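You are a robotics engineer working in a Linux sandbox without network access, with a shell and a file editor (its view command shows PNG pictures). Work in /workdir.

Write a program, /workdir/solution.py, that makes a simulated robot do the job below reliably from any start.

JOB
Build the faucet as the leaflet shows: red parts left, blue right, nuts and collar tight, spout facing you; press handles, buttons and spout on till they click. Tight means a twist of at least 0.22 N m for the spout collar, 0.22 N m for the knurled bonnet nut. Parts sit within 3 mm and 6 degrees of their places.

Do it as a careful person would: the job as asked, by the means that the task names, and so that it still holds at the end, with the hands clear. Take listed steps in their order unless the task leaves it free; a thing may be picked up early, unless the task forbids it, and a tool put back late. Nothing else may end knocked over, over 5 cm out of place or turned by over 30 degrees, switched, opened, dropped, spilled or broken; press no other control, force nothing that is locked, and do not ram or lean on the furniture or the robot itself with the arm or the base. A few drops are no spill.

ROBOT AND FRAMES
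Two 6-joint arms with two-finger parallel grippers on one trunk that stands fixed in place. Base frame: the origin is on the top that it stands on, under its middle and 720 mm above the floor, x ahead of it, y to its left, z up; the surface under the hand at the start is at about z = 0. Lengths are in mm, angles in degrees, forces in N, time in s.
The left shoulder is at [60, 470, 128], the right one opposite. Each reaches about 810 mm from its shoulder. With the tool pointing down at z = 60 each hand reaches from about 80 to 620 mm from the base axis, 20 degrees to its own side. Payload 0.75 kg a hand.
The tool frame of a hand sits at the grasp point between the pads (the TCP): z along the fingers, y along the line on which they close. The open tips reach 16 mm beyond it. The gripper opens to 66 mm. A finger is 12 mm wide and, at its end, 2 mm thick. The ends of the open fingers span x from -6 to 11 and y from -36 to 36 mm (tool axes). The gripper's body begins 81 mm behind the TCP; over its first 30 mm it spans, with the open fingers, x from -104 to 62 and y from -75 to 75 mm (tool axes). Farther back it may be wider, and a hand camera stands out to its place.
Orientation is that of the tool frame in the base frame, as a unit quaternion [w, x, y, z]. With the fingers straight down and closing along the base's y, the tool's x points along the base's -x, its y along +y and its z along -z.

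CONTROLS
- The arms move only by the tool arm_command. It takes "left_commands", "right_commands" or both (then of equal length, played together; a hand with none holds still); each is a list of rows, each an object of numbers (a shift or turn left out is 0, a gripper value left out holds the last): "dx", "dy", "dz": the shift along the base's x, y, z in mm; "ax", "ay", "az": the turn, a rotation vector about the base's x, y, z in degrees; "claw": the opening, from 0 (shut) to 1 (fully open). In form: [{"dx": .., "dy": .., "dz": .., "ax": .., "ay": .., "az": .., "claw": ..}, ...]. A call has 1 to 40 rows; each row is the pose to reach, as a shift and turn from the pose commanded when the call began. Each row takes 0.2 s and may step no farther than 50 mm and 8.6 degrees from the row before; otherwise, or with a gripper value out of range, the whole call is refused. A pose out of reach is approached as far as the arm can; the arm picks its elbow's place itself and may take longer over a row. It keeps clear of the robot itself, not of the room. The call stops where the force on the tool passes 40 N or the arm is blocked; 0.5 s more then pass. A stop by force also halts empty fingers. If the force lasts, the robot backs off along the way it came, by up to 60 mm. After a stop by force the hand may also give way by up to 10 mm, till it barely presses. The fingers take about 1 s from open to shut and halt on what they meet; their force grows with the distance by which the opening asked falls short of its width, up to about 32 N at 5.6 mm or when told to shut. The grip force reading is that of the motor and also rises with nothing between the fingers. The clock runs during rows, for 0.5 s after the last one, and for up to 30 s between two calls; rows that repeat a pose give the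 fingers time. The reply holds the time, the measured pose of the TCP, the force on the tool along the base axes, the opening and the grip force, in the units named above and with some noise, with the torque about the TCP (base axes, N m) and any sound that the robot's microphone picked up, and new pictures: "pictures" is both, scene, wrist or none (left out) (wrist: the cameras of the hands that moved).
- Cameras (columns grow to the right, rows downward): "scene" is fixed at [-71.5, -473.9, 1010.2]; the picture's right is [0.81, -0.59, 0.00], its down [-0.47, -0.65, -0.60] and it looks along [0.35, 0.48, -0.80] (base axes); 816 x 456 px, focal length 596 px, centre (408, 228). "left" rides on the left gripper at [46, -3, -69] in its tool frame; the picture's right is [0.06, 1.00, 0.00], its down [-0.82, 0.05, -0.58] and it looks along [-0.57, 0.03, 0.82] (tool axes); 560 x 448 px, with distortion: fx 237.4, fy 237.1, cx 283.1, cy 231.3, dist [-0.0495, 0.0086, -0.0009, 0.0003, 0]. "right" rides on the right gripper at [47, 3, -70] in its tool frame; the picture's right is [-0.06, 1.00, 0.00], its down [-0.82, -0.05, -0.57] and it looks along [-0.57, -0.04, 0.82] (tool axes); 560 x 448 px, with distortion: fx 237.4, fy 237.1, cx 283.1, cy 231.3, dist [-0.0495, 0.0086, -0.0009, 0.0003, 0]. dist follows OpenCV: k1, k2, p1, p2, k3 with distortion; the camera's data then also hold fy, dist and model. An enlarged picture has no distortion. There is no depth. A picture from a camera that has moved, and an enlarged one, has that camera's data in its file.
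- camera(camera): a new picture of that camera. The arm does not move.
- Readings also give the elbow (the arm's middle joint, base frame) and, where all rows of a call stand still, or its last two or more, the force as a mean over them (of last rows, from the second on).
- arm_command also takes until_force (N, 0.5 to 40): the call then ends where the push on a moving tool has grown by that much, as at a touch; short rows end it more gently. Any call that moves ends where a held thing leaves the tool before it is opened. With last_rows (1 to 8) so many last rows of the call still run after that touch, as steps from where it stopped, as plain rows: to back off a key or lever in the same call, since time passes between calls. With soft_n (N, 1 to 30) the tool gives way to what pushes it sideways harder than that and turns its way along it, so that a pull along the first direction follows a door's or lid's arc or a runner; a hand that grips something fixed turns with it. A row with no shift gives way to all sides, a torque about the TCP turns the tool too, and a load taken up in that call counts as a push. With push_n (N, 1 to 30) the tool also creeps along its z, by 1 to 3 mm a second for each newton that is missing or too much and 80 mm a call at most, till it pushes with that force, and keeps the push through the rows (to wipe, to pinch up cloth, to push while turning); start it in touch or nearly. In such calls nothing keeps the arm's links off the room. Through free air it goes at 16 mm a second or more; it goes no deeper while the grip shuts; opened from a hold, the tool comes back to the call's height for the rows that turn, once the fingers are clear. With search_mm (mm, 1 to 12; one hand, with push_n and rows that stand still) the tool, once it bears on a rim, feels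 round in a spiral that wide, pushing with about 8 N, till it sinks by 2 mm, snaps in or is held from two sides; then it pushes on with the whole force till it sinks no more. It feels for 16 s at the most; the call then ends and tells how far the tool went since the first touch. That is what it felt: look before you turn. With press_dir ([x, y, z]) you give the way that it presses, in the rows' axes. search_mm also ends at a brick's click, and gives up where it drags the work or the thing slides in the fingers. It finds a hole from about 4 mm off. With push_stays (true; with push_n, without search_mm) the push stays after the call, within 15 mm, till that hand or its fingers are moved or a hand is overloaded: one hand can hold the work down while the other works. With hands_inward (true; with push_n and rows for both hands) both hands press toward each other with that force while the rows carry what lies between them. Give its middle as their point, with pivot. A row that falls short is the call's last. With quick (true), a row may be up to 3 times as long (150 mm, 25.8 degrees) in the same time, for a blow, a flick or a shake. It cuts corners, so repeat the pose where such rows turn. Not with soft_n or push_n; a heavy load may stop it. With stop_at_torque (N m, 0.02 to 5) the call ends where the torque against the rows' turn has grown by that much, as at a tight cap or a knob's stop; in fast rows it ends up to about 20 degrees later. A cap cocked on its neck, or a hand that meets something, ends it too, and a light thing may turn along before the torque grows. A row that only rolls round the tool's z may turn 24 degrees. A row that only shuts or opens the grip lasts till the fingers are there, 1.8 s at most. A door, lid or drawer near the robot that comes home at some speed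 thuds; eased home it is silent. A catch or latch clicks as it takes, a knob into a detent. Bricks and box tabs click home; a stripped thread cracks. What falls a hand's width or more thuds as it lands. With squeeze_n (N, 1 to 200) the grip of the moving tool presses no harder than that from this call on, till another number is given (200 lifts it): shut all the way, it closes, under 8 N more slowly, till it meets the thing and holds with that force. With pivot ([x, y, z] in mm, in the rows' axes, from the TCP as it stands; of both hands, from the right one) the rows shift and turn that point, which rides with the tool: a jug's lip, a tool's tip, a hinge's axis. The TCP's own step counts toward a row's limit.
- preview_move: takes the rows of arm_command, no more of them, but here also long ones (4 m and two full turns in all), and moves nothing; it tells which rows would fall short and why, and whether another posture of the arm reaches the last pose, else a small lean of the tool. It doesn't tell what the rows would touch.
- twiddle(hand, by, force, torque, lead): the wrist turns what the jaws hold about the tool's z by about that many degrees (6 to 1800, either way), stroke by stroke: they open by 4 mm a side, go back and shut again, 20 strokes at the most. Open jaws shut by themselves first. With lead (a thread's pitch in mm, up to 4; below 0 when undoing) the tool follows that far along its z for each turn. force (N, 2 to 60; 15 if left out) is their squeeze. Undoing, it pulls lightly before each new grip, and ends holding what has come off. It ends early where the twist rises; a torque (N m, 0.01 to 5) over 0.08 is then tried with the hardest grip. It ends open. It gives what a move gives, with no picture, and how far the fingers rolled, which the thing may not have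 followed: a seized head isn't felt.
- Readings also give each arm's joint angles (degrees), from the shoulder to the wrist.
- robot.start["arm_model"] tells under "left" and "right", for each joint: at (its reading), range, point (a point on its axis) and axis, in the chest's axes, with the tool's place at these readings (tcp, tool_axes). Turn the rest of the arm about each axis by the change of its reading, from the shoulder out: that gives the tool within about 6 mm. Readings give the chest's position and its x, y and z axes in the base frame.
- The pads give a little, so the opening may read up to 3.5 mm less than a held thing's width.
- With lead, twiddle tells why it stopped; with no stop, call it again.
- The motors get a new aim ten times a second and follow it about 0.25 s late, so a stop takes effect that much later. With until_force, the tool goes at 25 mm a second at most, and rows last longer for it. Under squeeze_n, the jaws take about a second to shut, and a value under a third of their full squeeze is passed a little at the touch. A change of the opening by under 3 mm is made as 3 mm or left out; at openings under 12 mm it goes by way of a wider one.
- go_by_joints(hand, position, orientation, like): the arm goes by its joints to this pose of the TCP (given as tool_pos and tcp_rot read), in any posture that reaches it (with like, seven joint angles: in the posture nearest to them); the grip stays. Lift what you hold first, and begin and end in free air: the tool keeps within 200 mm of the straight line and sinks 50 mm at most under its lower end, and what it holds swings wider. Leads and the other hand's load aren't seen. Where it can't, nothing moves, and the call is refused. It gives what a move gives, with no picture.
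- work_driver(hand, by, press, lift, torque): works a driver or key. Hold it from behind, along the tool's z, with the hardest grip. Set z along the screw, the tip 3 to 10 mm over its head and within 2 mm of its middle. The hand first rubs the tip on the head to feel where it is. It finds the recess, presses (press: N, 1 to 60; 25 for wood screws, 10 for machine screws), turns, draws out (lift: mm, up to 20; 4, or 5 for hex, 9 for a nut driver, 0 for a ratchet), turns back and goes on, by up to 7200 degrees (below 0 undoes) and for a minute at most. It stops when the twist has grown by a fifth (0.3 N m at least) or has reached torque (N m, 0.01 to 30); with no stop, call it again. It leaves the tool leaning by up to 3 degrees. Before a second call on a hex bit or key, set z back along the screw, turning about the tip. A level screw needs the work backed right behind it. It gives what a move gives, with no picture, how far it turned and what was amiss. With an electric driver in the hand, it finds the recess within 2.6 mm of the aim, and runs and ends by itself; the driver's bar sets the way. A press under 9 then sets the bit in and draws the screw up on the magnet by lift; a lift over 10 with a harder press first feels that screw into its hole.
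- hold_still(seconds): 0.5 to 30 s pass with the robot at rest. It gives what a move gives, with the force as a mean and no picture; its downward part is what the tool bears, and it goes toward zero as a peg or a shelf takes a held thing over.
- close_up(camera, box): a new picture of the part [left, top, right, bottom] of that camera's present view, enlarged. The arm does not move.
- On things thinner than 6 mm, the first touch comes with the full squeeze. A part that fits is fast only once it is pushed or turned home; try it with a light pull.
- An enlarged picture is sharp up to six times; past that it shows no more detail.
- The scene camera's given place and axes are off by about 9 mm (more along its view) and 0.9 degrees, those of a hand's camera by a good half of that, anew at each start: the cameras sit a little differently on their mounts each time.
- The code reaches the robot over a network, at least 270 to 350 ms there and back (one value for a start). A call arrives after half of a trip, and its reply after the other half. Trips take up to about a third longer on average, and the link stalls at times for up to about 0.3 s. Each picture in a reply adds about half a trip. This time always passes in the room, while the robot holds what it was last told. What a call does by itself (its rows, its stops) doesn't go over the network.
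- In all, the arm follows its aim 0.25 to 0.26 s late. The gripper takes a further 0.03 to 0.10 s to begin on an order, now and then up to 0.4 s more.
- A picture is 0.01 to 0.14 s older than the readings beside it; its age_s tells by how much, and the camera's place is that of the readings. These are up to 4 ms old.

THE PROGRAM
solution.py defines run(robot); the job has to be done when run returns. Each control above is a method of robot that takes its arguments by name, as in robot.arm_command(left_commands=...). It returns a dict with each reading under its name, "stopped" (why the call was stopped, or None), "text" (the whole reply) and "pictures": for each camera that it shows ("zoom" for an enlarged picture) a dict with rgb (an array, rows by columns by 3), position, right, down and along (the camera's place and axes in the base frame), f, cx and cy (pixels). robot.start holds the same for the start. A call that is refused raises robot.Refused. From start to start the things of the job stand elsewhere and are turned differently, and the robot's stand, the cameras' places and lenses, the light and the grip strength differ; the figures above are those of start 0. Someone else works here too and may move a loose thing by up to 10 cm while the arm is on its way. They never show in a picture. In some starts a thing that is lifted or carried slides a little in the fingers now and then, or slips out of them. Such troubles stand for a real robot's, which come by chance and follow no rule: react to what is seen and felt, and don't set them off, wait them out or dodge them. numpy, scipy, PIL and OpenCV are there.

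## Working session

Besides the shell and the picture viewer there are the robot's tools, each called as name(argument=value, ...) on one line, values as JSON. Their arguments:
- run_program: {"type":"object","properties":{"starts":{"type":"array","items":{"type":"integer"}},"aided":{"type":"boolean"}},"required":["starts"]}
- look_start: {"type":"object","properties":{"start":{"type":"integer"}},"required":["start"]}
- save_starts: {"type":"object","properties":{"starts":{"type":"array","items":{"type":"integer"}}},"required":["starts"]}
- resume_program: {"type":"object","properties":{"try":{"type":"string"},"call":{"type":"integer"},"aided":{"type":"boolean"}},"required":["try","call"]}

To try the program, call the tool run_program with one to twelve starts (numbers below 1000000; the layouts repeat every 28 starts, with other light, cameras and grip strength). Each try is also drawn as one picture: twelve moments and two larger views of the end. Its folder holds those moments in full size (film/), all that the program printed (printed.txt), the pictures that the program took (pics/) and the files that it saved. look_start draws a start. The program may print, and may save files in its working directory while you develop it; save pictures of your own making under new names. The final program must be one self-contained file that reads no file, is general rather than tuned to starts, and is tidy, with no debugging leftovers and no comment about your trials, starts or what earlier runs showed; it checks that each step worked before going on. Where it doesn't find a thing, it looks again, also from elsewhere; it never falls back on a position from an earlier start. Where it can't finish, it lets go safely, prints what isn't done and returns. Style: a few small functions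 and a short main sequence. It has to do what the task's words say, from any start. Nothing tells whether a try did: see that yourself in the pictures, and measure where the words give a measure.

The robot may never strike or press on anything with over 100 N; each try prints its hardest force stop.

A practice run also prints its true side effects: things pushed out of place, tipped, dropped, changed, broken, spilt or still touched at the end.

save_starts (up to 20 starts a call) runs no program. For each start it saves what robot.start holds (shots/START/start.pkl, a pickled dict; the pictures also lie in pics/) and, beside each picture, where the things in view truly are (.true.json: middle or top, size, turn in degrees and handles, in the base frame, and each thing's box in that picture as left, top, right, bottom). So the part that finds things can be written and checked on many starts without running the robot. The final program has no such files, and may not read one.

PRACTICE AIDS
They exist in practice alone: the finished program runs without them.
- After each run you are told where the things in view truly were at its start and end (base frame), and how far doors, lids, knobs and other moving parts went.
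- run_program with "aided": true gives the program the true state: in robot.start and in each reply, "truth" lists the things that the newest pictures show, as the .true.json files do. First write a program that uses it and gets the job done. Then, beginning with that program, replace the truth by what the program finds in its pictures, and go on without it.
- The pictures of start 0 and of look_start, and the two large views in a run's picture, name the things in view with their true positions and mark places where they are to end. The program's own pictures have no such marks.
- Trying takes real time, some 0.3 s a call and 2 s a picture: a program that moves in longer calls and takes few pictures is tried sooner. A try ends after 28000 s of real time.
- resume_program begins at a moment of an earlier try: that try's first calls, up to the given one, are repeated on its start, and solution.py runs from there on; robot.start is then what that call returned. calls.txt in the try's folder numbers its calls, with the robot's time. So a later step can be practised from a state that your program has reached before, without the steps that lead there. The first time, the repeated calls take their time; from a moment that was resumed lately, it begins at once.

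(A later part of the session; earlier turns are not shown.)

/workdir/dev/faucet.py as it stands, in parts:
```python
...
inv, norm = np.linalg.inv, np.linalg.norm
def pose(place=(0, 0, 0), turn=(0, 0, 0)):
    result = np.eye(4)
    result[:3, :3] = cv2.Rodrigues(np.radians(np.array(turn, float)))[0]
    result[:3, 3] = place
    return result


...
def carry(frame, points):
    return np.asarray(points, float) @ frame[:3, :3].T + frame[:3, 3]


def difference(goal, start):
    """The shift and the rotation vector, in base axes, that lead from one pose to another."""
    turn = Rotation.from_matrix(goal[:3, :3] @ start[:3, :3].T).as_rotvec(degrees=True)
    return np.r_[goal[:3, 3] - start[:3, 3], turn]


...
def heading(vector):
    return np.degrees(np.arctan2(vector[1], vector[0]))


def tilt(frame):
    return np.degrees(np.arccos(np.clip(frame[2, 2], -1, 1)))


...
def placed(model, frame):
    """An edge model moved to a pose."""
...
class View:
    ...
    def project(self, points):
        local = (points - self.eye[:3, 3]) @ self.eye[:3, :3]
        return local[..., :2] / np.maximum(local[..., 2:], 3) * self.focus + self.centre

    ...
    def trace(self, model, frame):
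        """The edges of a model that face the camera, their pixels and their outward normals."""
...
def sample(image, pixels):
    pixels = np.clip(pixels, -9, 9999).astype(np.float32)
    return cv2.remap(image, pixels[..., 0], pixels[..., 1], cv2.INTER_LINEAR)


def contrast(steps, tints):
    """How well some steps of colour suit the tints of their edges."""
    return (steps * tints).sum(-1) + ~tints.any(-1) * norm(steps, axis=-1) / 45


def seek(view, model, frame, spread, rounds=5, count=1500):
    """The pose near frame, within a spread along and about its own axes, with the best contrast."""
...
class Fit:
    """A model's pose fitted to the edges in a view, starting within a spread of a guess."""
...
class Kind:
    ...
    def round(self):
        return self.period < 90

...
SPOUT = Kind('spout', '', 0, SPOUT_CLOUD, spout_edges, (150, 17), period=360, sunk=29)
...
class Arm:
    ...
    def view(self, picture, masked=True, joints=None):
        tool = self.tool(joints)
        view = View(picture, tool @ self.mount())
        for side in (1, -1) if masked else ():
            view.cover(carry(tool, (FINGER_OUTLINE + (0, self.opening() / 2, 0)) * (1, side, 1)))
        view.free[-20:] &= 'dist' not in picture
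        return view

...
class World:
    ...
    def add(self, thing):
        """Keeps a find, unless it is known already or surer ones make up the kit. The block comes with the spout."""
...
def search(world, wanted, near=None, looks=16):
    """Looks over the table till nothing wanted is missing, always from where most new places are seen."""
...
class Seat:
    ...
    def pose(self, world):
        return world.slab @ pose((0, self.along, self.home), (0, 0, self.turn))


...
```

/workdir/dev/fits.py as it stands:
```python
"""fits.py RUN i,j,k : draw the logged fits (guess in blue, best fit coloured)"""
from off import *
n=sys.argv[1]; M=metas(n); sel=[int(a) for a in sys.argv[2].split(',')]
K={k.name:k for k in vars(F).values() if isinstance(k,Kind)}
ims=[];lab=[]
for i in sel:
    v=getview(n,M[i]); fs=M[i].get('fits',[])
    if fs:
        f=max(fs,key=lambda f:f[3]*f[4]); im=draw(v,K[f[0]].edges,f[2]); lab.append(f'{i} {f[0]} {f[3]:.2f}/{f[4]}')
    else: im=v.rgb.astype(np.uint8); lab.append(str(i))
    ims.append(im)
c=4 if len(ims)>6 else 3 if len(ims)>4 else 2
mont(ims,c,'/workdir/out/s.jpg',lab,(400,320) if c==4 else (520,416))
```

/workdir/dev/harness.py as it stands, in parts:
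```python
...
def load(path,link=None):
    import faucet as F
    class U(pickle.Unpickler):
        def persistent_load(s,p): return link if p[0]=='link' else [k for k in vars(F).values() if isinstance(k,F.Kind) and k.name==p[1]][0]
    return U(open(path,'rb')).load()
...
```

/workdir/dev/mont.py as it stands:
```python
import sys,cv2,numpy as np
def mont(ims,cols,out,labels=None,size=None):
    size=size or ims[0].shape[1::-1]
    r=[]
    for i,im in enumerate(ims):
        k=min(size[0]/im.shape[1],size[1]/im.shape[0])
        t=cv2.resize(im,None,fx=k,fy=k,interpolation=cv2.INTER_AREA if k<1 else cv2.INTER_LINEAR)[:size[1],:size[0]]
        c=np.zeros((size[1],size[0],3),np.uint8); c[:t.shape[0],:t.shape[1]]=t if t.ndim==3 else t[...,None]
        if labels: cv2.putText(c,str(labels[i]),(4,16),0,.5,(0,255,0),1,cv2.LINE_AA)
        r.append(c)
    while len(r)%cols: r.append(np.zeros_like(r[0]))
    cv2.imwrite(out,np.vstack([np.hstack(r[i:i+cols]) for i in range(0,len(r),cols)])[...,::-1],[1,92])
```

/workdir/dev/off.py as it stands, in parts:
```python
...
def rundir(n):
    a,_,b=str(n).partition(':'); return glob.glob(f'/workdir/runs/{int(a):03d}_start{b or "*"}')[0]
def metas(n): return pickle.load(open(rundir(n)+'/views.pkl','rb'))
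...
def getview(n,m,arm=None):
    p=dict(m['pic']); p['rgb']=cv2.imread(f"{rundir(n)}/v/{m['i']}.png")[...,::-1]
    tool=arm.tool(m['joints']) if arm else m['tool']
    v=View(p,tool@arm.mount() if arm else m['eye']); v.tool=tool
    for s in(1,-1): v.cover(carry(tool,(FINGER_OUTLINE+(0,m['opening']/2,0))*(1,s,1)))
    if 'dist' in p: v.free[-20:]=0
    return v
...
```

```bash
cd /workdir && n=$(grep -n "SNAP 1$" runs/036_start43/dbg.txt | cut -d: -f1); tail -n +$n runs/036_start43/dbg.txt | grep -vE "IDENT" | cut -c1-200 | grep -n -B32 -A3 "does not go on" | head -44
```

```text
7-[219 578s]       slide [-0.73 -1.25 -5.36] miss [ 0.45 -0.08 -0.73  0.1  -0.18 -0.25] F [-0.5  0.7  3.2] {}
8-[220 580s]   TOOK red cartridge open 10.6 gf 33.5 F [-1.1 -0.4  3.7] M [-0.09  0.01 -0.01] [ 56. -20. 146.  -1.  67.  -7.]
9-[221 582s]       slide [ 0.  0. 28.] miss [ 0.86  0.23  0.52  0.19 -0.43 -0.06] F [ 1.6  0.7 -6.2] {}
10-[222 582s]     measure v 65 red cartridge [1.5 0.7 1.5 0.2 1.5 0. ] share 0.72 76 moved [-0.21 -0.41 -0.96 -0.4   0.8   0.  ]
11-[222 582s]    load red cartridge change [ 0.26 -0.03  1.03 -0.48  0.75 -0.1 ] vs nominal [ 0.33  0.49 -0.31 -0.51  0.62 -0.37] open 10.6 gf 33.1 F [ 1.6  0.7 -6.2] M [ 0.19 -0.12 -0.03]
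12-[225 591s]     measure v 66 red cartridge [1.5 0.7 1.5 0.2 1.5 0. ] share 0.48 79 moved [ 1.96  7.09 -4.41 -1.37  0.22 -0.  ]
13-[225 591s]     measure v 66 red cartridge [ 6.   0.7  6.   0.2 14.   0. ] share 0.66 70 moved [-0.16 -0.27  0.03 -0.18  0.1  -0.  ]
14-[225 591s]    load red cartridge change [ 6.37  0.07  5.74 -0.15 -1.38 -0.01] vs nominal [ 6.71  0.56  5.43 -0.66 -0.76 -0.39] open 10.6 gf 33.2 F [ -5.  -11.6  -2.2] M [-0.15  0.06  0.04]
15-[228 596s]    settle 3 [ 0.48 -0.39  3.26  0.35  0.14  0.23]
16-[228 596s]   LOWER from [ 0.27  0.01 32.33  0.35  0.14  0.23] [ 66.  34.  55.   2.  78. 167.]
17-[229 598s]       slide [-0.48  0.39 -5.93] miss [ 2.27 -0.31 -0.92 -0.25  0.09 -0.27] F [-0.6 -1.7  2.1] {}
18-[230 599s]       slide [-2.27  0.31 -6.06] miss [ 0.67 -0.43  1.87 -0.01 -0.35 -0.04] F [ 8.7 18.3  1.5] {}
19-[231 601s]       slide [-0.67  0.43 -5.98] miss [ 1.19  2.97  5.52  1.02 -0.77  0.18] F [ 4.5  8.3 14.1] {}
20-[232 603s]    press 5 {} 2s went [-0.3  -0.4   0.1  -0.05  0.13  0.  ] open 10.6 gf 33.0 F [ 4.3  8.6 13.6] M [-0.3  -0.04  0.03] {}
21-[233 620s]    press 8 {'search_mm': 4} 17s went [-1.05 -4.2  -1.83  0.77  0.1   0.7 ] open 10.6 gf 32.9 F [ 2.9  7.8 10.4] M [ 0.35 -0.13  0.01] {'the right tool went since the first touch': [-0.9, -4
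22-[234 621s]       slide [ 0.15  1.63 -5.54] miss [ 0.78 -2.03  5.63 -0.08 -0.3   0.13] F [ -5.7 -10.4   7.5] {}
23-[235 623s]    press 5 {} 2s went [ 0.2   0.   -0.01 -0.18  0.08  0.01] open 10.6 gf 32.9 F [-4.6 -7.5  8. ] M [0.12 0.09 0.  ] {}
24-[236 623s]     measure v 67 red cartridge [1.5 0.7 1.5 0.2 1.5 0. ] share 0.28 33 moved [ 2.8   6.1   1.42 -0.59  0.28 -0.  ]
25-[236 623s]     measure v 67 red cartridge [ 6.   0.7  6.   0.2 14.   0. ] share 0.34 33 moved [ 1.2   4.28 13.56 -5.69  1.32 -0.03]
26-[236 623s]    load red cartridge change [0. 0. 0. 0. 0. 0.] vs nominal [ 6.71  0.56  5.43 -0.66 -0.76 -0.39] open 10.6 gf 32.9 F [-4.6 -7.5  8. ] M [0.12 0.09 0.  ]
27-[237 641s]    press 8 {'search_mm': 5} 18s went [ 0.06  4.49 -0.25  0.02 -0.73 -1.79] open 10.6 gf 32.7 F [ -2.2 -13.3  10. ] M [ 0.05 -0.01  0.04] {'the right tool went since the first touch': [0.0, 
28-[238 643s]       slide [-1.04 -2.46 -5.99] miss [-1.92  1.56  5.49  0.95 -0.66  0.16] F [ 8.5 12.2 10.7] {}
29-[239 644s]    press 5 {} 2s went [-0.7   0.    0.3  -0.02  0.2  -0.01] open 10.6 gf 32.9 F [3.7 5.  6.2] M [ 0.2  -0.41 -0.06] {}
30-[240 644s]     measure v 68 red cartridge [1.5 0.7 1.5 0.2 1.5 0. ] share 0.41 71 moved [ 3.22  2.64  4.13  0.76 -0.32  0.  ]
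31-[240 644s]     measure v 68 red cartridge [ 6.   0.7  6.   0.2 14.   0. ] share 0.22 36 moved [ 0.28  0.27 -1.03  0.45 -0.12  0.  ]
32-[240 644s]    load red cartridge change [ 4.27  2.4  -3.23 -0.11  0.82 -0.04] vs nominal [10.98  2.96  2.21 -0.77  0.06 -0.42] open 10.6 gf 32.9 F [3.7 5.  6.2] M [ 0.2  -0.41 -0.06]
33-[241 663s]    press 8 {'search_mm': 6} 18s went [-0.57 -0.4  -0.05  0.68  0.25  0.19] open 10.6 gf 32.3 F [ -2.9 -12.8  10.3] M [ 0.07 -0.02  0.04] {'the right tool went since the first touch': [-0.4,
34-[242 664s]       slide [ 0.26 -3.08 -5.26] miss [ 0.68  7.27  5.07  1.07 -0.41  0.05] F [ -5.3 -15.8  19.8] {}
35-[243 666s]    press 5 {} 2s went [ 0.07  0.3   0.15 -1.03  0.44 -0.29] open 10.6 gf 32.4 F [ 0.1 -4.4 11.2] M [ 0.49 -0.15  0.01] {}
36-[244 666s]     measure v 69 red cartridge [1.5 0.7 1.5 0.2 1.5 0. ] share 0.27 46 moved [-0.05  0.09 -0.3  -0.03 -0.05 -0.  ]
37-[244 666s]     measure v 69 red cartridge [ 6.   0.7  6.   0.2 14.   0. ] share 0.27 46 moved [-0.06  0.12 -0.14 -0.   -0.07 -0.  ]
38-[244 666s]    load red cartridge change [0. 0. 0. 0. 0. 0.] vs nominal [10.98  2.96  2.21 -0.77  0.06 -0.42] open 10.6 gf 32.4 F [ 0.1 -4.4 11.2] M [ 0.49 -0.15  0.01]
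39:[244 666s] PRINT Trying again: the red cartridge does not go on.
40-[245 669s]       slide [ 0.   0.  30.6] miss [ -6.99  -4.2  -21.83  -3.26   1.33   0.61] F [ -6.4 -16.3  -5.5] {}
41-[246 669s]     measure v 70 red cartridge [1.5 0.7 1.5 0.2 1.5 0. ] share 0.29 45 moved [-1.37 -5.34  2.55 -2.76  0.57  0.03]
42-[246 669s]     measure v 70 red cartridge [ 6.   0.7  6.   0.2 14.   0. ] share 0.26 35 moved [ -5.81 -11.8  -18.91 -11.65   2.97   0.11]
--
500-[848 1907s]     measure v 161 spout [2.  2.  0.5 0.3 0.3 0.1] share 0.65 93 moved [ 0.7  -0.48 -0.16 -0.31 -0.71  0.15]
501-[849 1910s]       slide [ 14.69 -12.72 -34.77] miss [-0.03 -0.65  0.27  0.18 -0.07 -0.08] F [0.2 0.8 4.2] {}
502-[850 1912s]       slide [ 1.97 -0.86 -4.62] miss [-0.27 -0.65  0.73  0.3  -0.03 -0.05] F [1.2 0.9 3.5] {}
503-[851 1913s]   TOOK spout open 17.1 gf 33.0 F [0.3 0.4 3.5] M [-0.06  0.09 -0.12] [ 40.   1. 113. -33.  64.  84.]
504-[852 1916s]       slide [ 0.  0. 57.] miss [-0.36 -0.04 -3.36 -0.19  0.87 -0.36] F [  3.1   1.8 -10.5] {}
505-[853 1916s]     measure v 162 spout [1.5 0.7 1.5 0.2 1.5 0.1] share 0.46 46 moved [ 6.18 -4.05  0.84 -0.92 -2.24 -0.16]
506-[853 1916s]     measure v 162 spout [ 6.   0.7  6.   0.2 14.   0.1] share 0.33 38 moved [ 3.09 -1.99 -3.13  3.67  5.1  -0.32]
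```

```bash
cd /workdir && dev/py dev/fits.py 036:43 65,66,67,68 && cp out/s.jpg out/s1.jpg && dev/py dev/fits.py 036:42 143,145,146,147,148,149
```

```text
(no output)
```

View /workdir/out/s1.jpg

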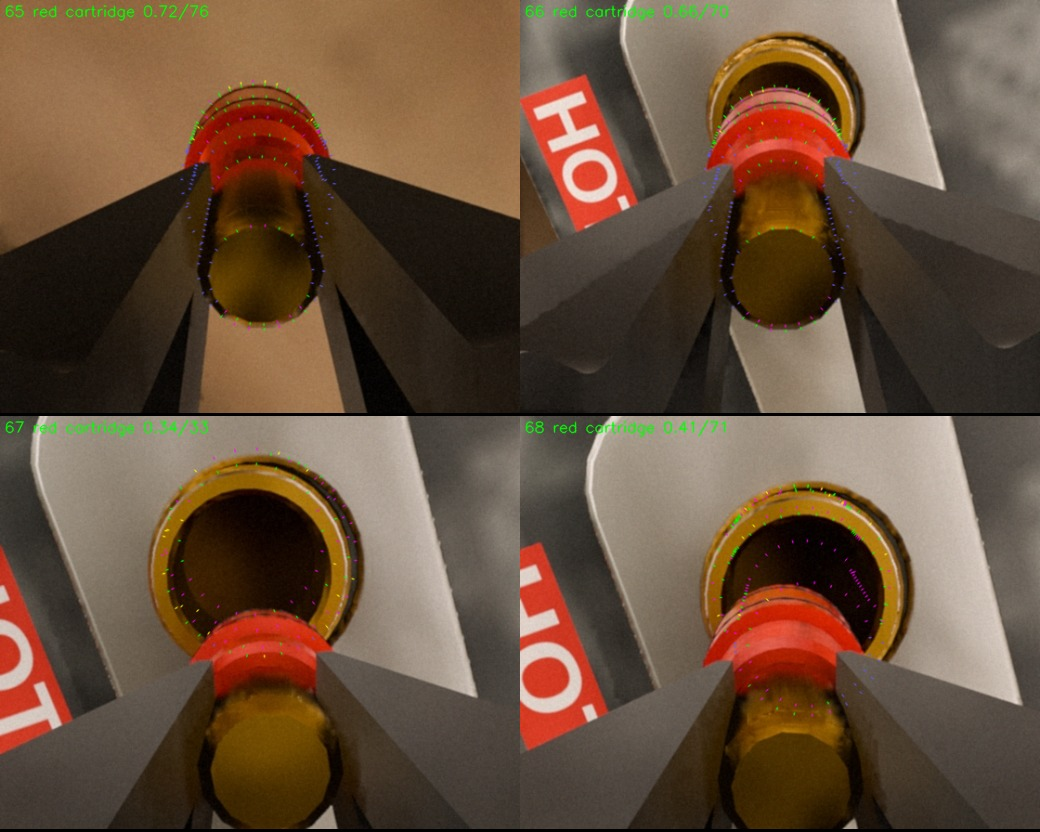

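View /workdir/out/s.jpg

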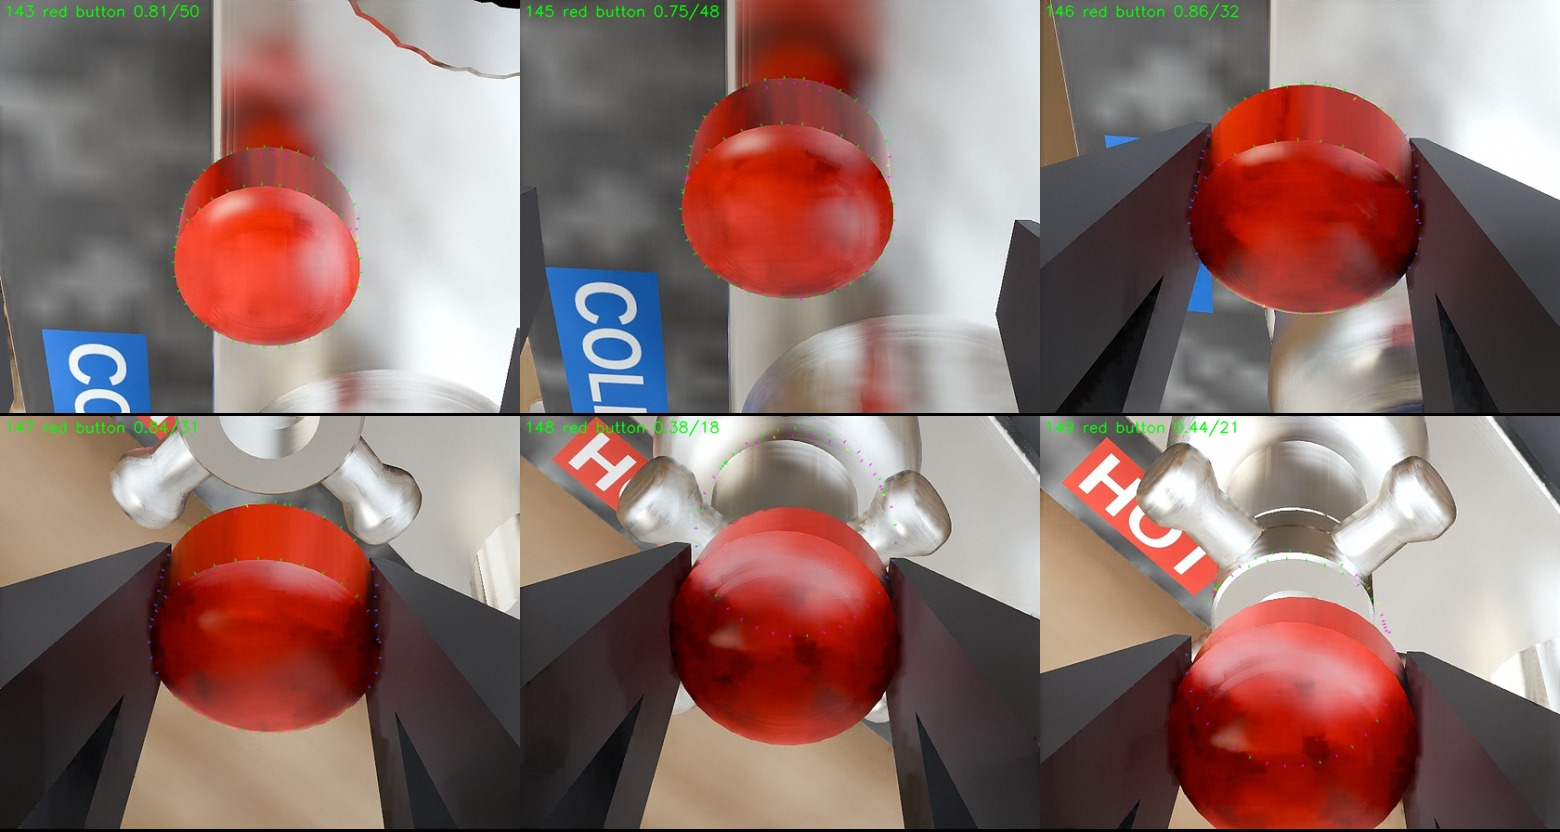

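```bash
cd /workdir && cat > /tmp/s1.py <<'E'
import re,glob,numpy as np,collections
S=collections.defaultdict(list)
for f in sorted(glob.glob('/workdir/runs/03[256]_start*/dbg.txt')):
    L=open(f).read().split('\n'); bad=False
    for i,l in enumerate(L):
        if 'TOOK' in l: bad=False;k=0
        if 'search_mm' in l: bad=True
        m=re.search(r'load (.*) change \[(.*?)\] vs nominal \[(.*?)\]',l)
        if m and not bad:
            k+=1
            ms=[re.search(r'v (\d+).*share (\S+) (\d+)',x) for x in L[i-2:i] if 'measure' in x]
            ch=np.array(m[2].split(),float); sh=[(x[1],x[2],x[3]) for x in ms]
            S[m[1].split()[-1]].append(max(float(x[1]) for x in sh))
            if (np.linalg.norm(ch[:3])>3 or abs(ch[4])>2.5 or not ch.any()) and 'spout' not in m[1]: print(f.split('/')[-2],k,m[1],ch,sh)
for k,v in S.items(): print(k,len(v),np.percentile(v,[0,5,25,50,95]).round(2))
E
python3 /tmp/s1.py; grep -h "press" runs/03[256]_start*/dbg.txt | grep snap | awk '{print $3,$4,$5}' | sort | uniq -c
```

```text
032_start12 1 handle [-0.73 -1.41 -0.77 -0.24  2.82 -0.53] [('135', '0.59', '87')]
032_start12 2 red button [ 0.36 -0.15 -1.91  0.15 -2.56 -0.15] [('160', '0.67', '32')]
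032_start5 1 handle [-4.21 -2.15  1.08  0.16 -0.56  0.34] [('142', '0.64', '90')]
032_start5 1 handle [-0.52 -1.4  -1.25 -0.38  2.92  0.27] [('148', '0.51', '77')]
032_start5 2 handle [ 2.04  0.05  0.02 -0.19  4.46 -0.16] [('149', '0.60', '88')]
032_start7 1 handle [ 0.91  0.17 -0.28 -0.45  2.58  1.29] [('137', '0.54', '75')]
035_start35 1 red cartridge [ 1.2   1.    6.58 -0.12  1.58 -0.  ] [('75', '0.63', '99')]
035_start38 2 deck plate [ 0.22  0.01  6.83  0.23 -0.33 -0.3 ] [('52', '0.61', '69')]
036_start39 1 handle [-0.41 -0.35 -0.59 -0.35  3.66  0.3 ] [('128', '0.57', '81')]
036_start42 1 red button [0. 0. 0. 0. 0. 0.] [('173', '0.23', '20'), ('173', '0.23', '22')]
036_start42 2 red button [0. 0. 0. 0. 0. 0.] [('174', '0.12', '8'), ('174', '0.29', '29')]
036_start43 2 red cartridge [ 6.37  0.07  5.74 -0.15 -1.38 -0.01] [('66', '0.48', '79'), ('66', '0.66', '70')]
036_start43 1 dome [-0.29  2.35 -2.36 -0.41 -1.65  0.  ] [('110', '0.55', '66')]
036_start43 1 handle [-7.02 -0.8   0.42  0.55 -3.99 -0.73] [('139', '0.46', '72'), ('139', '0.45', '71')]
036_start43 2 handle [ 5.76  0.04 -0.29 -0.27  8.78  0.58] [('140', '0.42', '65'), ('140', '0.61', '94')]
036_start45 2 red cartridge [ 5.61  0.97  7.64 -0.21  2.36 -0.07] [('71', '0.45', '70'), ('71', '0.53', '60')]
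036_start45 1 handle [-5.21 -0.32  0.58 -0.21 -3.07  0.24] [('134', '0.40', '63'), ('134', '0.38', '60')]
036_start45 2 handle [ 6.23  0.01 -0.95  0.44  9.38 -0.59] [('135', '0.39', '61'), ('135', '0.61', '90')]
036_start46 1 red cartridge [ 0.92  0.48  9.77  0.16 -0.61 -0.  ] [('67', '0.50', '84')]
036_start46 1 blue cartridge [-0.25 -0.86  4.82  0.09 -0.25  0.  ] [('73', '0.68', '99')]
plate 44 [0.48 0.5  0.58 0.67 0.81]
collar 42 [0.45 0.47 0.51 0.54 0.61]
cartridge 80 [0.5  0.59 0.64 0.68 0.74]
nut 90 [0.57 0.61 0.66 0.68 0.75]
dome 80 [0.44 0.49 0.53 0.58 0.69]
handle 78 [0.4  0.49 0.57 0.61 0.69]
button 104 [0.23 0.52 0.8  0.92 1.  ]
spout 50 [0.   0.21 0.47 0.57 0.75]
     36 press 12 {}
     37 press 20 {}
```

```bash
cd /workdir && cat dev/off.py | head -60; cat dev/py; cat dev/plans.py
```

```text
"""offline helpers"""
import sys,pickle,time; sys.path.insert(0,'/workdir/dev')
import numpy as np, cv2, build
build_src=build.source(); open('/workdir/dev/faucet.py','w').write(build_src)
import faucet as F
from faucet import *
from mont import mont
np.set_printoptions(precision=2,suppress=True,linewidth=190)
import glob
def rundir(n):
    a,_,b=str(n).partition(':'); return glob.glob(f'/workdir/runs/{int(a):03d}_start{b or "*"}')[0]
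def metas(n): return pickle.load(open(rundir(n)+'/views.pkl','rb'))
def logs(n): return pickle.load(open(rundir(n)+'/log.pkl','rb'))
def state(n,name):
    import harness
    return harness.load(rundir(n)+f'/state_{name}.pkl')[1]
def getview(n,m,arm=None):
    p=dict(m['pic']); p['rgb']=cv2.imread(f"{rundir(n)}/v/{m['i']}.png")[...,::-1]
    tool=arm.tool(m['joints']) if arm else m['tool']
    v=View(p,tool@arm.mount() if arm else m['eye']); v.tool=tool
    for s in(1,-1): v.cover(carry(tool,(FINGER_OUTLINE+(0,m['opening']/2,0))*(1,s,1)))
    if 'dist' in p: v.free[-20:]=0
    return v
def draw(v,model,T,im=None,reach=3):
    im=v.rgb.astype(np.uint8).copy() if im is None else im; rows,px,n=v.trace(model,T); off,ok,seen=find_edges(v,rows,px,n,reach)
    for u,k,o,g,s in zip(px,n,off,ok,seen):
        c=(0,255,0) if g and abs(o)<1 else (255,255,0) if g else (255,0,255) if s else (90,90,255)
        if abs(u).max()<2000: cv2.line(im,tuple(int(x) for x in np.round(u*16)),tuple(int(x) for x in np.round((u+2.5*k)*16)),c,1,cv2.LINE_AA,4)
    return im
#!/bin/bash
PYTHONPATH=/workdir/dev:$PYTHONPATH exec python3 "$@"
from off import *
import harness, copy
L=pickle.load(open('out/layouts.pkl','rb')); K={k.name:k for k in vars(F).values() if isinstance(k,Kind)}
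def world_of(s):
    w=state(13,'surveyed')
    for a in w.arms: a.error=a.error*0; a.tried=[]
    c,T=L[s]; w.slab=pose((*c,50)); w.things=[Thing(K[n],p) for n,p in T]; w.ceiling=0; w.wall=min(-600,c[1]-700); w.pictures=[]
    for t in w.things:
        if s==12 and t.kind is RED_CARTRIDGE: t.pose=t.kind.resting((220,-464,0),15,90)
        if s==12 and t.kind is RED_BUTTON: t.pose=t.kind.resting((389,-503,0),0,180)
        if s==20 and t.kind is RED_BUTTON: t.pose=t.kind.resting((288,-69,0),94,90)
    return w
if __name__=='__main__':
  for s in map(int,sys.argv[2:]):
    w=world_of(s); out=[]; t0=time.time()
    for seat in SEATS:
        c=[t for t in w.things if t.kind is seat.kind and not t.fitted]
        if sys.argv[1]!='all' and seat.kind.name.split()[-1][:3] not in sys.argv[1]:
            for t in c[:1]: t.pose=seat.pose(w); t.fitted=True
            continue
        if not c: w.things.append(Thing(seat.kind,seat.pose(w))); w.things[-1].fitted=True; continue
        t=max(c,key=lambda t:t.pose[1,3]*seat.along); o=seat.kind.name.split()[-1][:3]+':'
        for n in range(6):
            lift=seat.entry-seat.home+28
            try: m,direct=plan(w,t,seat.pose(w),lift)
            except Trouble: o+='FAIL'; break
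            a,b=m.source@m.grip.tool,m.goal@m.grip.tool
            j3=min(m.arm.joints_for(x)[2] for x in(raised(a,45),raised(b,lift if direct else 0))); berth=min(norm(m.arm.body(x,m.grip.opening)-np.r_[m.arm.shoulder[:2],20],axis=1).min() for x in(a,b))
            o+=f"{m.arm.side[0].upper()}{m.cost:.0f}"+(f"/{180-tilt(m.grip.tool):.0f}" if tilt(m.grip.tool)<179 else '')+('w' if m.grip.width!=t.kind.grip[1] else '')+(f'[j{j3:.0f}]' if j3<55 else '')+(f'[b{berth:.0f}]' if berth<130 else '')+('' if direct else f'>({m.goal[0,3]:.0f},{m.goal[1,3]:.0f},{heading(m.goal[:,0]):.0f},t{tilt(m.goal):.0f})' if t.kind.period>300 or tilt(t.pose)>20 else '>'); t.pose=m.goal
            if direct: break
        t.pose=seat.pose(w); t.fitted=True; out.append(o)
    print(s,f'x{w.slab[0,3]:.0f} y{w.slab[1,3]:.0f}',' '.join(out),'%.0fs'%(time.time()-t0),flush=True)
```

```bash
cd /workdir && cat > dev/inhand.py <<'E'
from off import *
import re
K={k.name:k for k in vars(F).values() if isinstance(k,Kind)}
def cases(run):
    L=open(rundir(run)+'/dbg.txt').read().split('\n'); M=metas(run); bad=False
    for i,l in enumerate(L):
        if 'TOOK' in l: bad=False;k=0
        if 'search_mm' in l: bad=True
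        m=re.search(r'load (.*) change \[(.*?)\] vs nominal \[(.*?)\]',l)
        if m:
            k+=1; v=int(re.search(r'v (\d+)',L[i-1])[1]); yield M[v],K[m[1]],k,bad,np.array(m[2].split(),float)
def pads_of(m,kind,frame):
    y=(inv(frame)@m['tool'])[:3,1]; side=kind is SPOUT and tilt(m['tool'])<165
    return pose((0,0,112 if side else kind.grip[0]),(0,0,heading(y)-90))
def three(view,model,guess,spread):
    found=seek(view,model,guess,spread)
    return [Fit(view,model,s,np.add(spread,0.01),r) for s,r in ((guess,(3,2,2)),(found,(4,3,2)),(found,(10,6,4,3,2)))]
if __name__=='__main__':
  out=[]
  for run in sys.argv[1:]:
    for m,kind,k,bad,ch in cases(run):
        frame=m['fits'][0][1]
        if tilt(frame)>30: continue
        v=getview(run,m); o=pads_of(m,kind,frame); res=[]
        for slide,swing in((1.5,1.5),(6,14)):
            spread=slide,0.7,slide,0.2,swing,{15:0,90:1.5,360:0.1}[kind.period]
            for f in three(v,placed(kind.edges,inv(o)),frame@o,spread):
                d=difference(inv(frame@o)@f.pose,pose()); res.append((f.share,f.count,d))
        out.append((run,m['i'],kind.name,k,bad,res))
  pickle.dump(out,open('/tmp/inhand_%s.pkl'%sys.argv[1].replace(':','_'),'wb'))
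E
(OMP_NUM_THREADS=1 dev/py dev/inhand.py 036:39 036:42 036:43 036:45 035:35 035:38 & OMP_NUM_THREADS=1 dev/py dev/inhand.py 036:46 036:47 036:48 036:49 035:40 035:44; wait); cat > /tmp/s2.py <<'E'
import pickle,glob,numpy as np
np.set_printoptions(precision=0,suppress=True,linewidth=200)
R=sum((pickle.load(open(f,'rb')) for f in glob.glob('/tmp/inhand_*.pkl')),[])
print(len(R))
for run,i,kind,k,bad,res in R:
    if bad or kind=='spout': continue
    big=[r for r in res if np.linalg.norm(r[2][:3])>2.5 or abs(r[2][4])>3]
    if any(r[0]*r[1]>0.8*res[0][0]*res[0][1] for r in big):
        print(run,i,kind[-9:],k,' | '.join('%.2f/%d x%.0f z%.0f s%.0f'%(r[0],r[1],r[2][0],r[2][2],r[2][4]) for r in res))
E
python3 /tmp/s2.py
```

```text
477
036:46 67 cartridge 1 0.32/45 x-0 z0 s-1 | 0.50/84 x-2 z-8 s-1 | 0.57/96 x-1 z-10 s-1 | 0.32/45 x-1 z3 s-1 | 0.46/81 x-11 z-11 s-12 | 0.43/73 x-12 z-6 s-13
036:46 68 cartridge 2 0.55/93 x1 z-1 s1 | 0.73/125 x1 z-3 s2 | 0.73/125 x1 z-3 s2 | 0.62/105 x1 z-3 s1 | 0.36/34 x-22 z1 s-16 | 0.30/28 x-22 z1 s-16
036:46 73 cartridge 1 0.20/27 x-0 z0 s0 | 0.66/95 x0 z-5 s-0 | 0.66/96 x0 z-5 s-0 | 0.25/34 x-1 z2 s-0 | 0.22/26 x-13 z-13 s-24 | 0.28/32 x-13 z-13 s-23
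036:46 124 handle 1 0.15/21 x0 z0 s-0 | 0.51/71 x1 z0 s1 | 0.58/80 x1 z0 s1 | 0.17/23 x0 z0 s-1 | 0.31/46 x3 z-3 s-13 | 0.32/48 x3 z-3 s-13
036:46 139 ue button 1 1.00/21 x-0 z-0 s-0 | 1.00/21 x-0 z-0 s-2 | 1.00/21 x-0 z-0 s-2 | 1.00/21 x-0 z-0 s-1 | 1.00/21 x-1 z-1 s-6 | 1.00/21 x-1 z-1 s-6
036:46 140 ue button 2 1.00/21 x0 z-0 s-0 | 1.00/21 x0 z-0 s-1 | 1.00/21 x0 z-0 s-1 | 1.00/21 x0 z-0 s-1 | 0.92/22 x-1 z-0 s-12 | 1.00/24 x-1 z-0 s-12
036:48 121 handle 2 0.09/13 x-0 z-0 s-0 | 0.54/74 x-1 z-2 s2 | 0.54/74 x-1 z-2 s2 | 0.21/29 x0 z-1 s-3 | 0.55/75 x-1 z-2 s2 | 0.53/72 x-1 z-2 s2
036:48 146 ed button 1 0.24/8 x0 z-0 s-0 | 0.97/32 x0 z-0 s0 | 0.91/30 x0 z-0 s0 | 0.32/11 x0 z-1 s-2 | 0.34/14 x6 z-13 s-23 | 0.23/9 x3 z-7 s-13
036:49 55 collar 1 0.45/50 x1 z-0 s0 | 0.57/66 x2 z-1 s1 | 0.56/64 x2 z-1 s1 | 0.47/53 x1 z-0 s0 | 0.56/64 x2 z-1 s1 | 0.61/70 x2 z-1 s1
036:49 63 cartridge 1 0.50/73 x-0 z1 s-1 | 0.68/100 x0 z-0 s1 | 0.69/101 x0 z-0 s1 | 0.41/60 x-1 z3 s-1 | 0.45/84 x-9 z-18 s-18 | 0.38/70 x-8 z-23 s-19
036:49 84 nut 2 0.69/62 x0 z1 s1 | 0.63/57 x-0 z1 s5 | 0.54/49 x-0 z0 s5 | 0.64/58 x-0 z1 s3 | 0.50/46 x-0 z1 s5 | 0.55/51 x-0 z1 s3
036:49 111 handle 1 0.49/77 x0 z-2 s1 | 0.52/82 x1 z-3 s2 | 0.48/76 x1 z-2 s2 | 0.50/79 x0 z-2 s2 | 0.43/70 x1 z-4 s-4 | 0.48/77 x1 z-4 s-4
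035:40 73 cartridge 2 0.27/39 x-0 z-0 s0 | 0.57/82 x1 z-2 s2 | 0.51/74 x2 z-3 s1 | 0.26/37 x-0 z-0 s1 | 0.54/79 x2 z-3 s1 | 0.44/64 x1 z-2 s0
035:44 57 collar 1 0.36/39 x0 z0 s-0 | 0.69/75 x2 z-1 s-0 | 0.66/71 x2 z-1 s-0 | 0.33/35 x1 z0 s-1 | 0.62/67 x2 z-1 s-0 | 0.64/69 x2 z-0 s-0
035:44 65 cartridge 1 0.26/30 x0 z-0 s0 | 0.61/70 x0 z-1 s0 | 0.63/74 x0 z-1 s0 | 0.29/34 x1 z-1 s1 | 0.38/32 x-7 z-14 s-12 | 0.40/30 x-7 z-11 s-13
035:44 96 nut 2 0.67/66 x-0 z0 s1 | 0.67/66 x-0 z0 s2 | 0.63/62 x-0 z0 s2 | 0.64/62 x-0 z0 s5 | 0.70/68 x-0 z0 s5 | 0.75/73 x-0 z0 s5
035:44 104 dome 1 0.16/20 x-0 z0 s-0 | 0.59/72 x0 z-0 s-0 | 0.56/70 x0 z-0 s-0 | 0.17/21 x0 z-0 s-1 | 0.29/37 x7 z-7 s-9 | 0.27/35 x7 z-7 s-9
035:44 110 dome 1 0.12/15 x0 z0 s-1 | 0.54/66 x-0 z-0 s-1 | 0.54/66 x-0 z-0 s-0 | 0.13/16 x0 z0 s-1 | 0.28/34 x12 z-11 s19 | 0.30/35 x12 z-11 s19
036:39 122 dome 1 0.30/36 x-0 z0 s0 | 0.53/66 x-0 z0 s0 | 0.52/65 x-0 z0 s0 | 0.33/40 x-0 z0 s0 | 0.33/37 x5 z-6 s-7 | 0.38/43 x5 z-6 s-7
036:39 128 handle 1 0.17/25 x0 z0 s-1 | 0.60/85 x2 z1 s4 | 0.56/80 x2 z1 s4 | 0.15/22 x0 z-1 s-1 | 0.62/89 x2 z1 s4 | 0.60/86 x2 z1 s4
036:42 119 handle 1 0.14/20 x-0 z0 s-0 | 0.60/87 x2 z0 s1 | 0.61/88 x2 z0 s1 | 0.13/19 x-0 z1 s-1 | 0.28/43 x4 z-2 s-16 | 0.26/40 x4 z-1 s-15
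036:43 82 cartridge 1 0.17/27 x-0 z0 s0 | 0.59/85 x-0 z0 s-0 | 0.61/87 x-0 z0 s-0 | 0.17/27 x0 z-0 s0 | 0.29/31 x-12 z-13 s-21 | 0.30/31 x-12 z-12 s-21
036:43 110 dome 1 0.11/14 x0 z-0 s-0 | 0.53/64 x-0 z2 s-2 | 0.53/64 x-0 z2 s-2 | 0.13/16 x0 z-0 s-0 | 0.49/60 x-0 z2 s-2 | 0.46/56 x-0 z2 s-2
036:43 139 handle 1 0.17/28 x0 z-1 s0 | 0.48/74 x4 z-0 s5 | 0.47/72 x4 z-0 s4 | 0.18/29 x0 z-1 s1 | 0.44/69 x5 z-2 s-4 | 0.40/62 x5 z-3 s-11
036:43 140 handle 2 0.39/62 x-0 z0 s-0 | 0.37/57 x-1 z2 s-1 | 0.37/58 x-1 z2 s-1 | 0.39/62 x-0 z0 s-0 | 0.60/93 x-1 z1 s9 | 0.47/71 x-2 z4 s7
036:43 144 ed button 1 0.36/12 x0 z-0 s0 | 0.88/29 x1 z-0 s0 | 0.88/29 x1 z-0 s0 | 0.21/7 x1 z-1 s0 | 0.67/14 x-3 z2 s-19 | 0.71/15 x-3 z2 s-19
036:43 149 ed button 1 0.00/0 x-0 z0 s0 | 0.97/31 x0 z-0 s-0 | 0.97/31 x0 z-0 s-0 | 0.00/0 x-0 z0 s0 | 0.47/19 x-1 z-6 s-16 | 0.72/26 x-2 z-5 s-19
036:43 150 ed button 2 0.91/29 x-0 z0 s0 | 0.84/27 x-0 z0 s0 | 0.88/28 x-0 z0 s0 | 0.91/29 x-0 z0 s0 | 0.62/24 x-1 z-6 s-17 | 0.78/28 x-1 z-7 s-19
036:45 70 cartridge 1 0.32/36 x-0 z-0 s0 | 0.60/69 x-0 z-1 s1 | 0.59/67 x-0 z-0 s1 | 0.32/37 x1 z-2 s1 | 0.38/32 x-7 z-14 s-12 | 0.40/32 x-8 z-7 s-13
036:45 71 cartridge 2 0.54/61 x0 z-0 s-0 | 0.43/67 x-5 z-5 s2 | 0.28/43 x-5 z-5 s2 | 0.52/59 x0 z-0 s-0 | 0.29/27 x-13 z-7 s-10 | 0.31/27 x-14 z-3 s-11
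036:45 134 handle 1 0.15/23 x0 z-0 s-0 | 0.37/59 x3 z-2 s-3 | 0.38/59 x3 z-2 s-3 | 0.15/23 x-0 z-0 s-0 | 0.44/69 x3 z-2 s-3 | 0.41/64 x3 z-2 s-3
036:45 135 handle 2 0.37/57 x0 z1 s0 | 0.39/61 x0 z0 s0 | 0.31/49 x-0 z1 s-0 | 0.34/53 x0 z1 s0 | 0.60/89 x-1 z2 s9 | 0.62/92 x-1 z2 s9
036:45 147 ed button 2 0.00/0 x-0 z0 s-0 | 0.94/31 x-0 z-3 s0 | 0.94/31 x-0 z-3 s0 | 0.00/0 x-0 z0 s-0 | 0.70/19 x-4 z-1 s-19 | 0.78/21 x-4 z-1 s-19
036:45 151 ue button 1 0.91/31 x-0 z-0 s-0 | 0.94/32 x-0 z-0 s-0 | 0.97/33 x-0 z-0 s0 | 0.91/31 x-0 z-0 s-0 | 0.88/30 x-2 z2 s-8 | 0.88/22 x-2 z2 s-8
035:35 75 cartridge 1 0.15/22 x-0 z0 s0 | 0.63/99 x0 z-7 s2 | 0.60/95 x0 z-7 s2 | 0.14/20 x-1 z2 s-0 | 0.31/32 x-13 z-15 s-20 | 0.32/39 x-14 z-14 s-21
035:35 149 ed button 1 0.00/0 x-0 z-1 s-0 | 0.94/32 x-0 z-1 s-0 | 0.97/33 x-0 z-1 s-0 | 0.00/0 x-0 z-1 s-1 | 0.65/22 x-0 z-1 s-2 | 0.84/21 x-2 z2 s-8
035:35 159 ue button 1 0.94/31 x-0 z-1 s0 | 0.94/31 x-0 z-1 s0 | 0.97/32 x-0 z-1 s0 | 0.91/30 x-0 z-1 s0 | 0.82/28 x-2 z2 s-8 | 0.85/29 x-2 z2 s-8
035:38 52 eck plate 2 0.13/15 x-1 z-1 s-0 | 0.61/69 x1 z-7 s-0 | 0.58/66 x1 z-7 s-0 | 0.11/12 x-1 z-1 s-0 | 0.52/60 x1 z-7 s-1 | 0.51/58 x1 z-7 s-0
035:38 99 dome 1 0.11/14 x-0 z-0 s0 | 0.58/70 x-0 z-2 s-0 | 0.55/67 x-0 z-2 s-0 | 0.13/16 x-0 z-0 s0 | 0.32/36 x11 z-6 s-20 | 0.34/38 x11 z-5 s-21
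035:38 132 ed button 1 0.25/11 x0 z-0 s1 | 0.68/30 x0 z-0 s0 | 0.70/31 x0 z-0 s0 | 0.25/11 x-1 z1 s1 | 0.35/19 x14 z1 s35 | 0.41/22 x11 z3 s34
035:38 140 ed button 1 0.95/20 x-0 z-1 s0 | 0.95/20 x-0 z-1 s-2 | 0.95/20 x-0 z-1 s-2 | 0.95/20 x-0 z-1 s0 | 0.95/20 x-0 z-1 s-3 | 0.90/19 x-0 z-1 s-3
035:38 141 ed button 2 0.95/21 x0 z-0 s0 | 0.95/20 x-0 z-0 s-1 | 0.95/20 x-0 z-0 s-1 | 0.91/20 x0 z-0 s1 | 0.95/20 x-0 z-0 s-5 | 0.95/20 x-0 z-0 s-5
```

```bash
cd /workdir && cat > dev/inhand2.py <<'E'
from inhand import *
import collections
BASE=[0.0]
def seek2(view, model, frame, spread, rounds=5, count=1500):
    random = np.random.default_rng(0)
    mean, cover = np.zeros(6), np.diag(np.square(spread) + 1e-6)
    for _ in range(rounds):
        rows, pixels, normals = view.trace(model, frame @ pose(mean[:3], mean[3:]))
        steps = random.multivariate_normal(mean, cover, count)
        turns = Rotation.from_rotvec(steps[:, 3:], degrees=True).as_matrix()
        spots = view.project(carry(frame, rows[:, :3] @ turns.transpose(0, 2, 1) + steps[:, None, :3]))
        gap = np.clip(np.median(spots.std(0)) / 5, 1.5, 5 * view.grain)
        rgb = cv2.GaussianBlur(view.rgb, (0, 0), gap / 2)
        inner, outer = spots - gap * normals, spots + gap * normals
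        values = contrast(sample(rgb, inner) - sample(rgb, outer), rows[:, 6:9])
        seen = sample(view.free, inner) * sample(view.free, outer)
        order = np.argsort(-((np.clip(values, -1, 1)-BASE[0]) * seen).sum(1))
        best = steps[order[:count // 100]]
        mean, cover = best[:3].mean(0), 0.5 * np.cov(best.T) + 0.12 * cover
    return frame @ pose(best[0, :3], best[0, 3:])
def loc(v,kind,o,guess,spread):
    model=placed(kind.edges,inv(o)); g=guess@o; found=seek2(v,model,g,spread)
    f=max((Fit(v,model,s,np.add(spread,0.01),r) for s,r in ((g,(3,2,2)),(found,(4,3,2)),(found,(10,6,4,3,2)))),key=lambda f:f.score); f.pose=f.pose@inv(o); return f
def sp(kind,slide,swing,z=None): return slide,0.7,z or slide,0.2,swing,{15:0,90:1.5,360:0.1}[kind.period]
def A(v,kind,o,g):
    fits=[loc(v,kind,o,g,sp(kind,1.5,1.5))]
    if fits[0].share<0.5: fits.append(loc(v,kind,o,g,sp(kind,6,14)))
    return fits[-1] if fits[-1].score>1.3*fits[0].score else fits[0]
def B(v,kind,o,g):
    fits=[loc(v,kind,o,g,sp(kind,1.5,1.5))]
    if fits[0].share<0.55:
        for z,s in((-5,0),(-10,0),(0,6),(0,-6),(0,12),(0,-12)): fits.append(loc(v,kind,o,g@o@pose((0,0,z),(0,s,0))@inv(o),sp(kind,1.5,2,2)))
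    b=max(fits,key=lambda f:f.score); return b if b.score>1.2*fits[0].score else fits[0]
def C(v,kind,o,g):
    fits=[loc(v,kind,o,g,sp(kind,1.5,1.5))]
    if fits[0].share<0.55:
        for a in((1.5,1.5,6),(2,7,2),(3,7,5)): fits.append(loc(v,kind,o,g,sp(kind,*a)))
    b=max(fits,key=lambda f:f.score); return b if b.score>1.2*fits[0].score else fits[0]
rng=np.random.default_rng(1); S=collections.defaultdict(list); T=collections.defaultdict(float)
for run in sys.argv[1:]:
    for m,kind,k,bad,ch in cases(run):
        best=max(m['fits'],key=lambda f:f[3]*f[4]); true=best[2]
        if tilt(true)>30 or bad or best[3]<0.5 or rng.random()<0.3: continue
        v=getview(run,m); o=pads_of(m,kind,true)
        mode=rng.integers(3); d=[(rng.normal()*.5,0,0,0),(rng.normal(),rng.uniform(3,12),rng.normal(),0),(rng.normal()*1.5,rng.uniform(0,3),rng.uniform(4,12)*rng.choice((-1,1)),0)][mode]
        if kind.name.endswith('button'): d=(d[0],min(d[1],5),d[2])
        g=true@o@pose((d[0],0,d[1]),(0,d[2],0))@inv(o)
        for name,fn,base in(('A',A,0),('B',B,0),('C',C,0),('A3',A,.35),('B3',B,.35),('C3',C,.35)):
            BASE[0]=base; t=time.time(); f=fn(v,kind,o,g); T[name]+=time.time()-t; e=difference(f.pose,true)
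            S[name,int(mode)].append((kind.name.split()[-1],norm(e[:2])<2.5 and abs(e[2])<3.5))
pickle.dump((dict(S),dict(T)),open('/tmp/ih2_%s.pkl'%sys.argv[1].replace(':','_'),'wb'))
E
time (OMP_NUM_THREADS=1 dev/py dev/inhand2.py 036:39 036:42 036:43 036:45 035:35 & sleep 2; OMP_NUM_THREADS=1 dev/py dev/inhand2.py 036:46 036:47 036:48 036:49 035:40; wait); cat > /tmp/s3.py <<'E'
import pickle,glob,collections
S=collections.defaultdict(list);T=collections.Counter()
for f in glob.glob('/tmp/ih2_*.pkl'):
    s,t=pickle.load(open(f,'rb')); T.update(t)
    for k,v in s.items(): S[k]+=v
for k in sorted(S): print(k,len(S[k]),'fail',sum(not ok for _,ok in S[k]),dict(collections.Counter(n for n,ok in S[k] if not ok)))
print(T)
E
python3 /tmp/s3.py
```

```text
Still running in the background as job /tmp/bash_jobs.1000/0f7577e4f6b4 (pid 8507).
```

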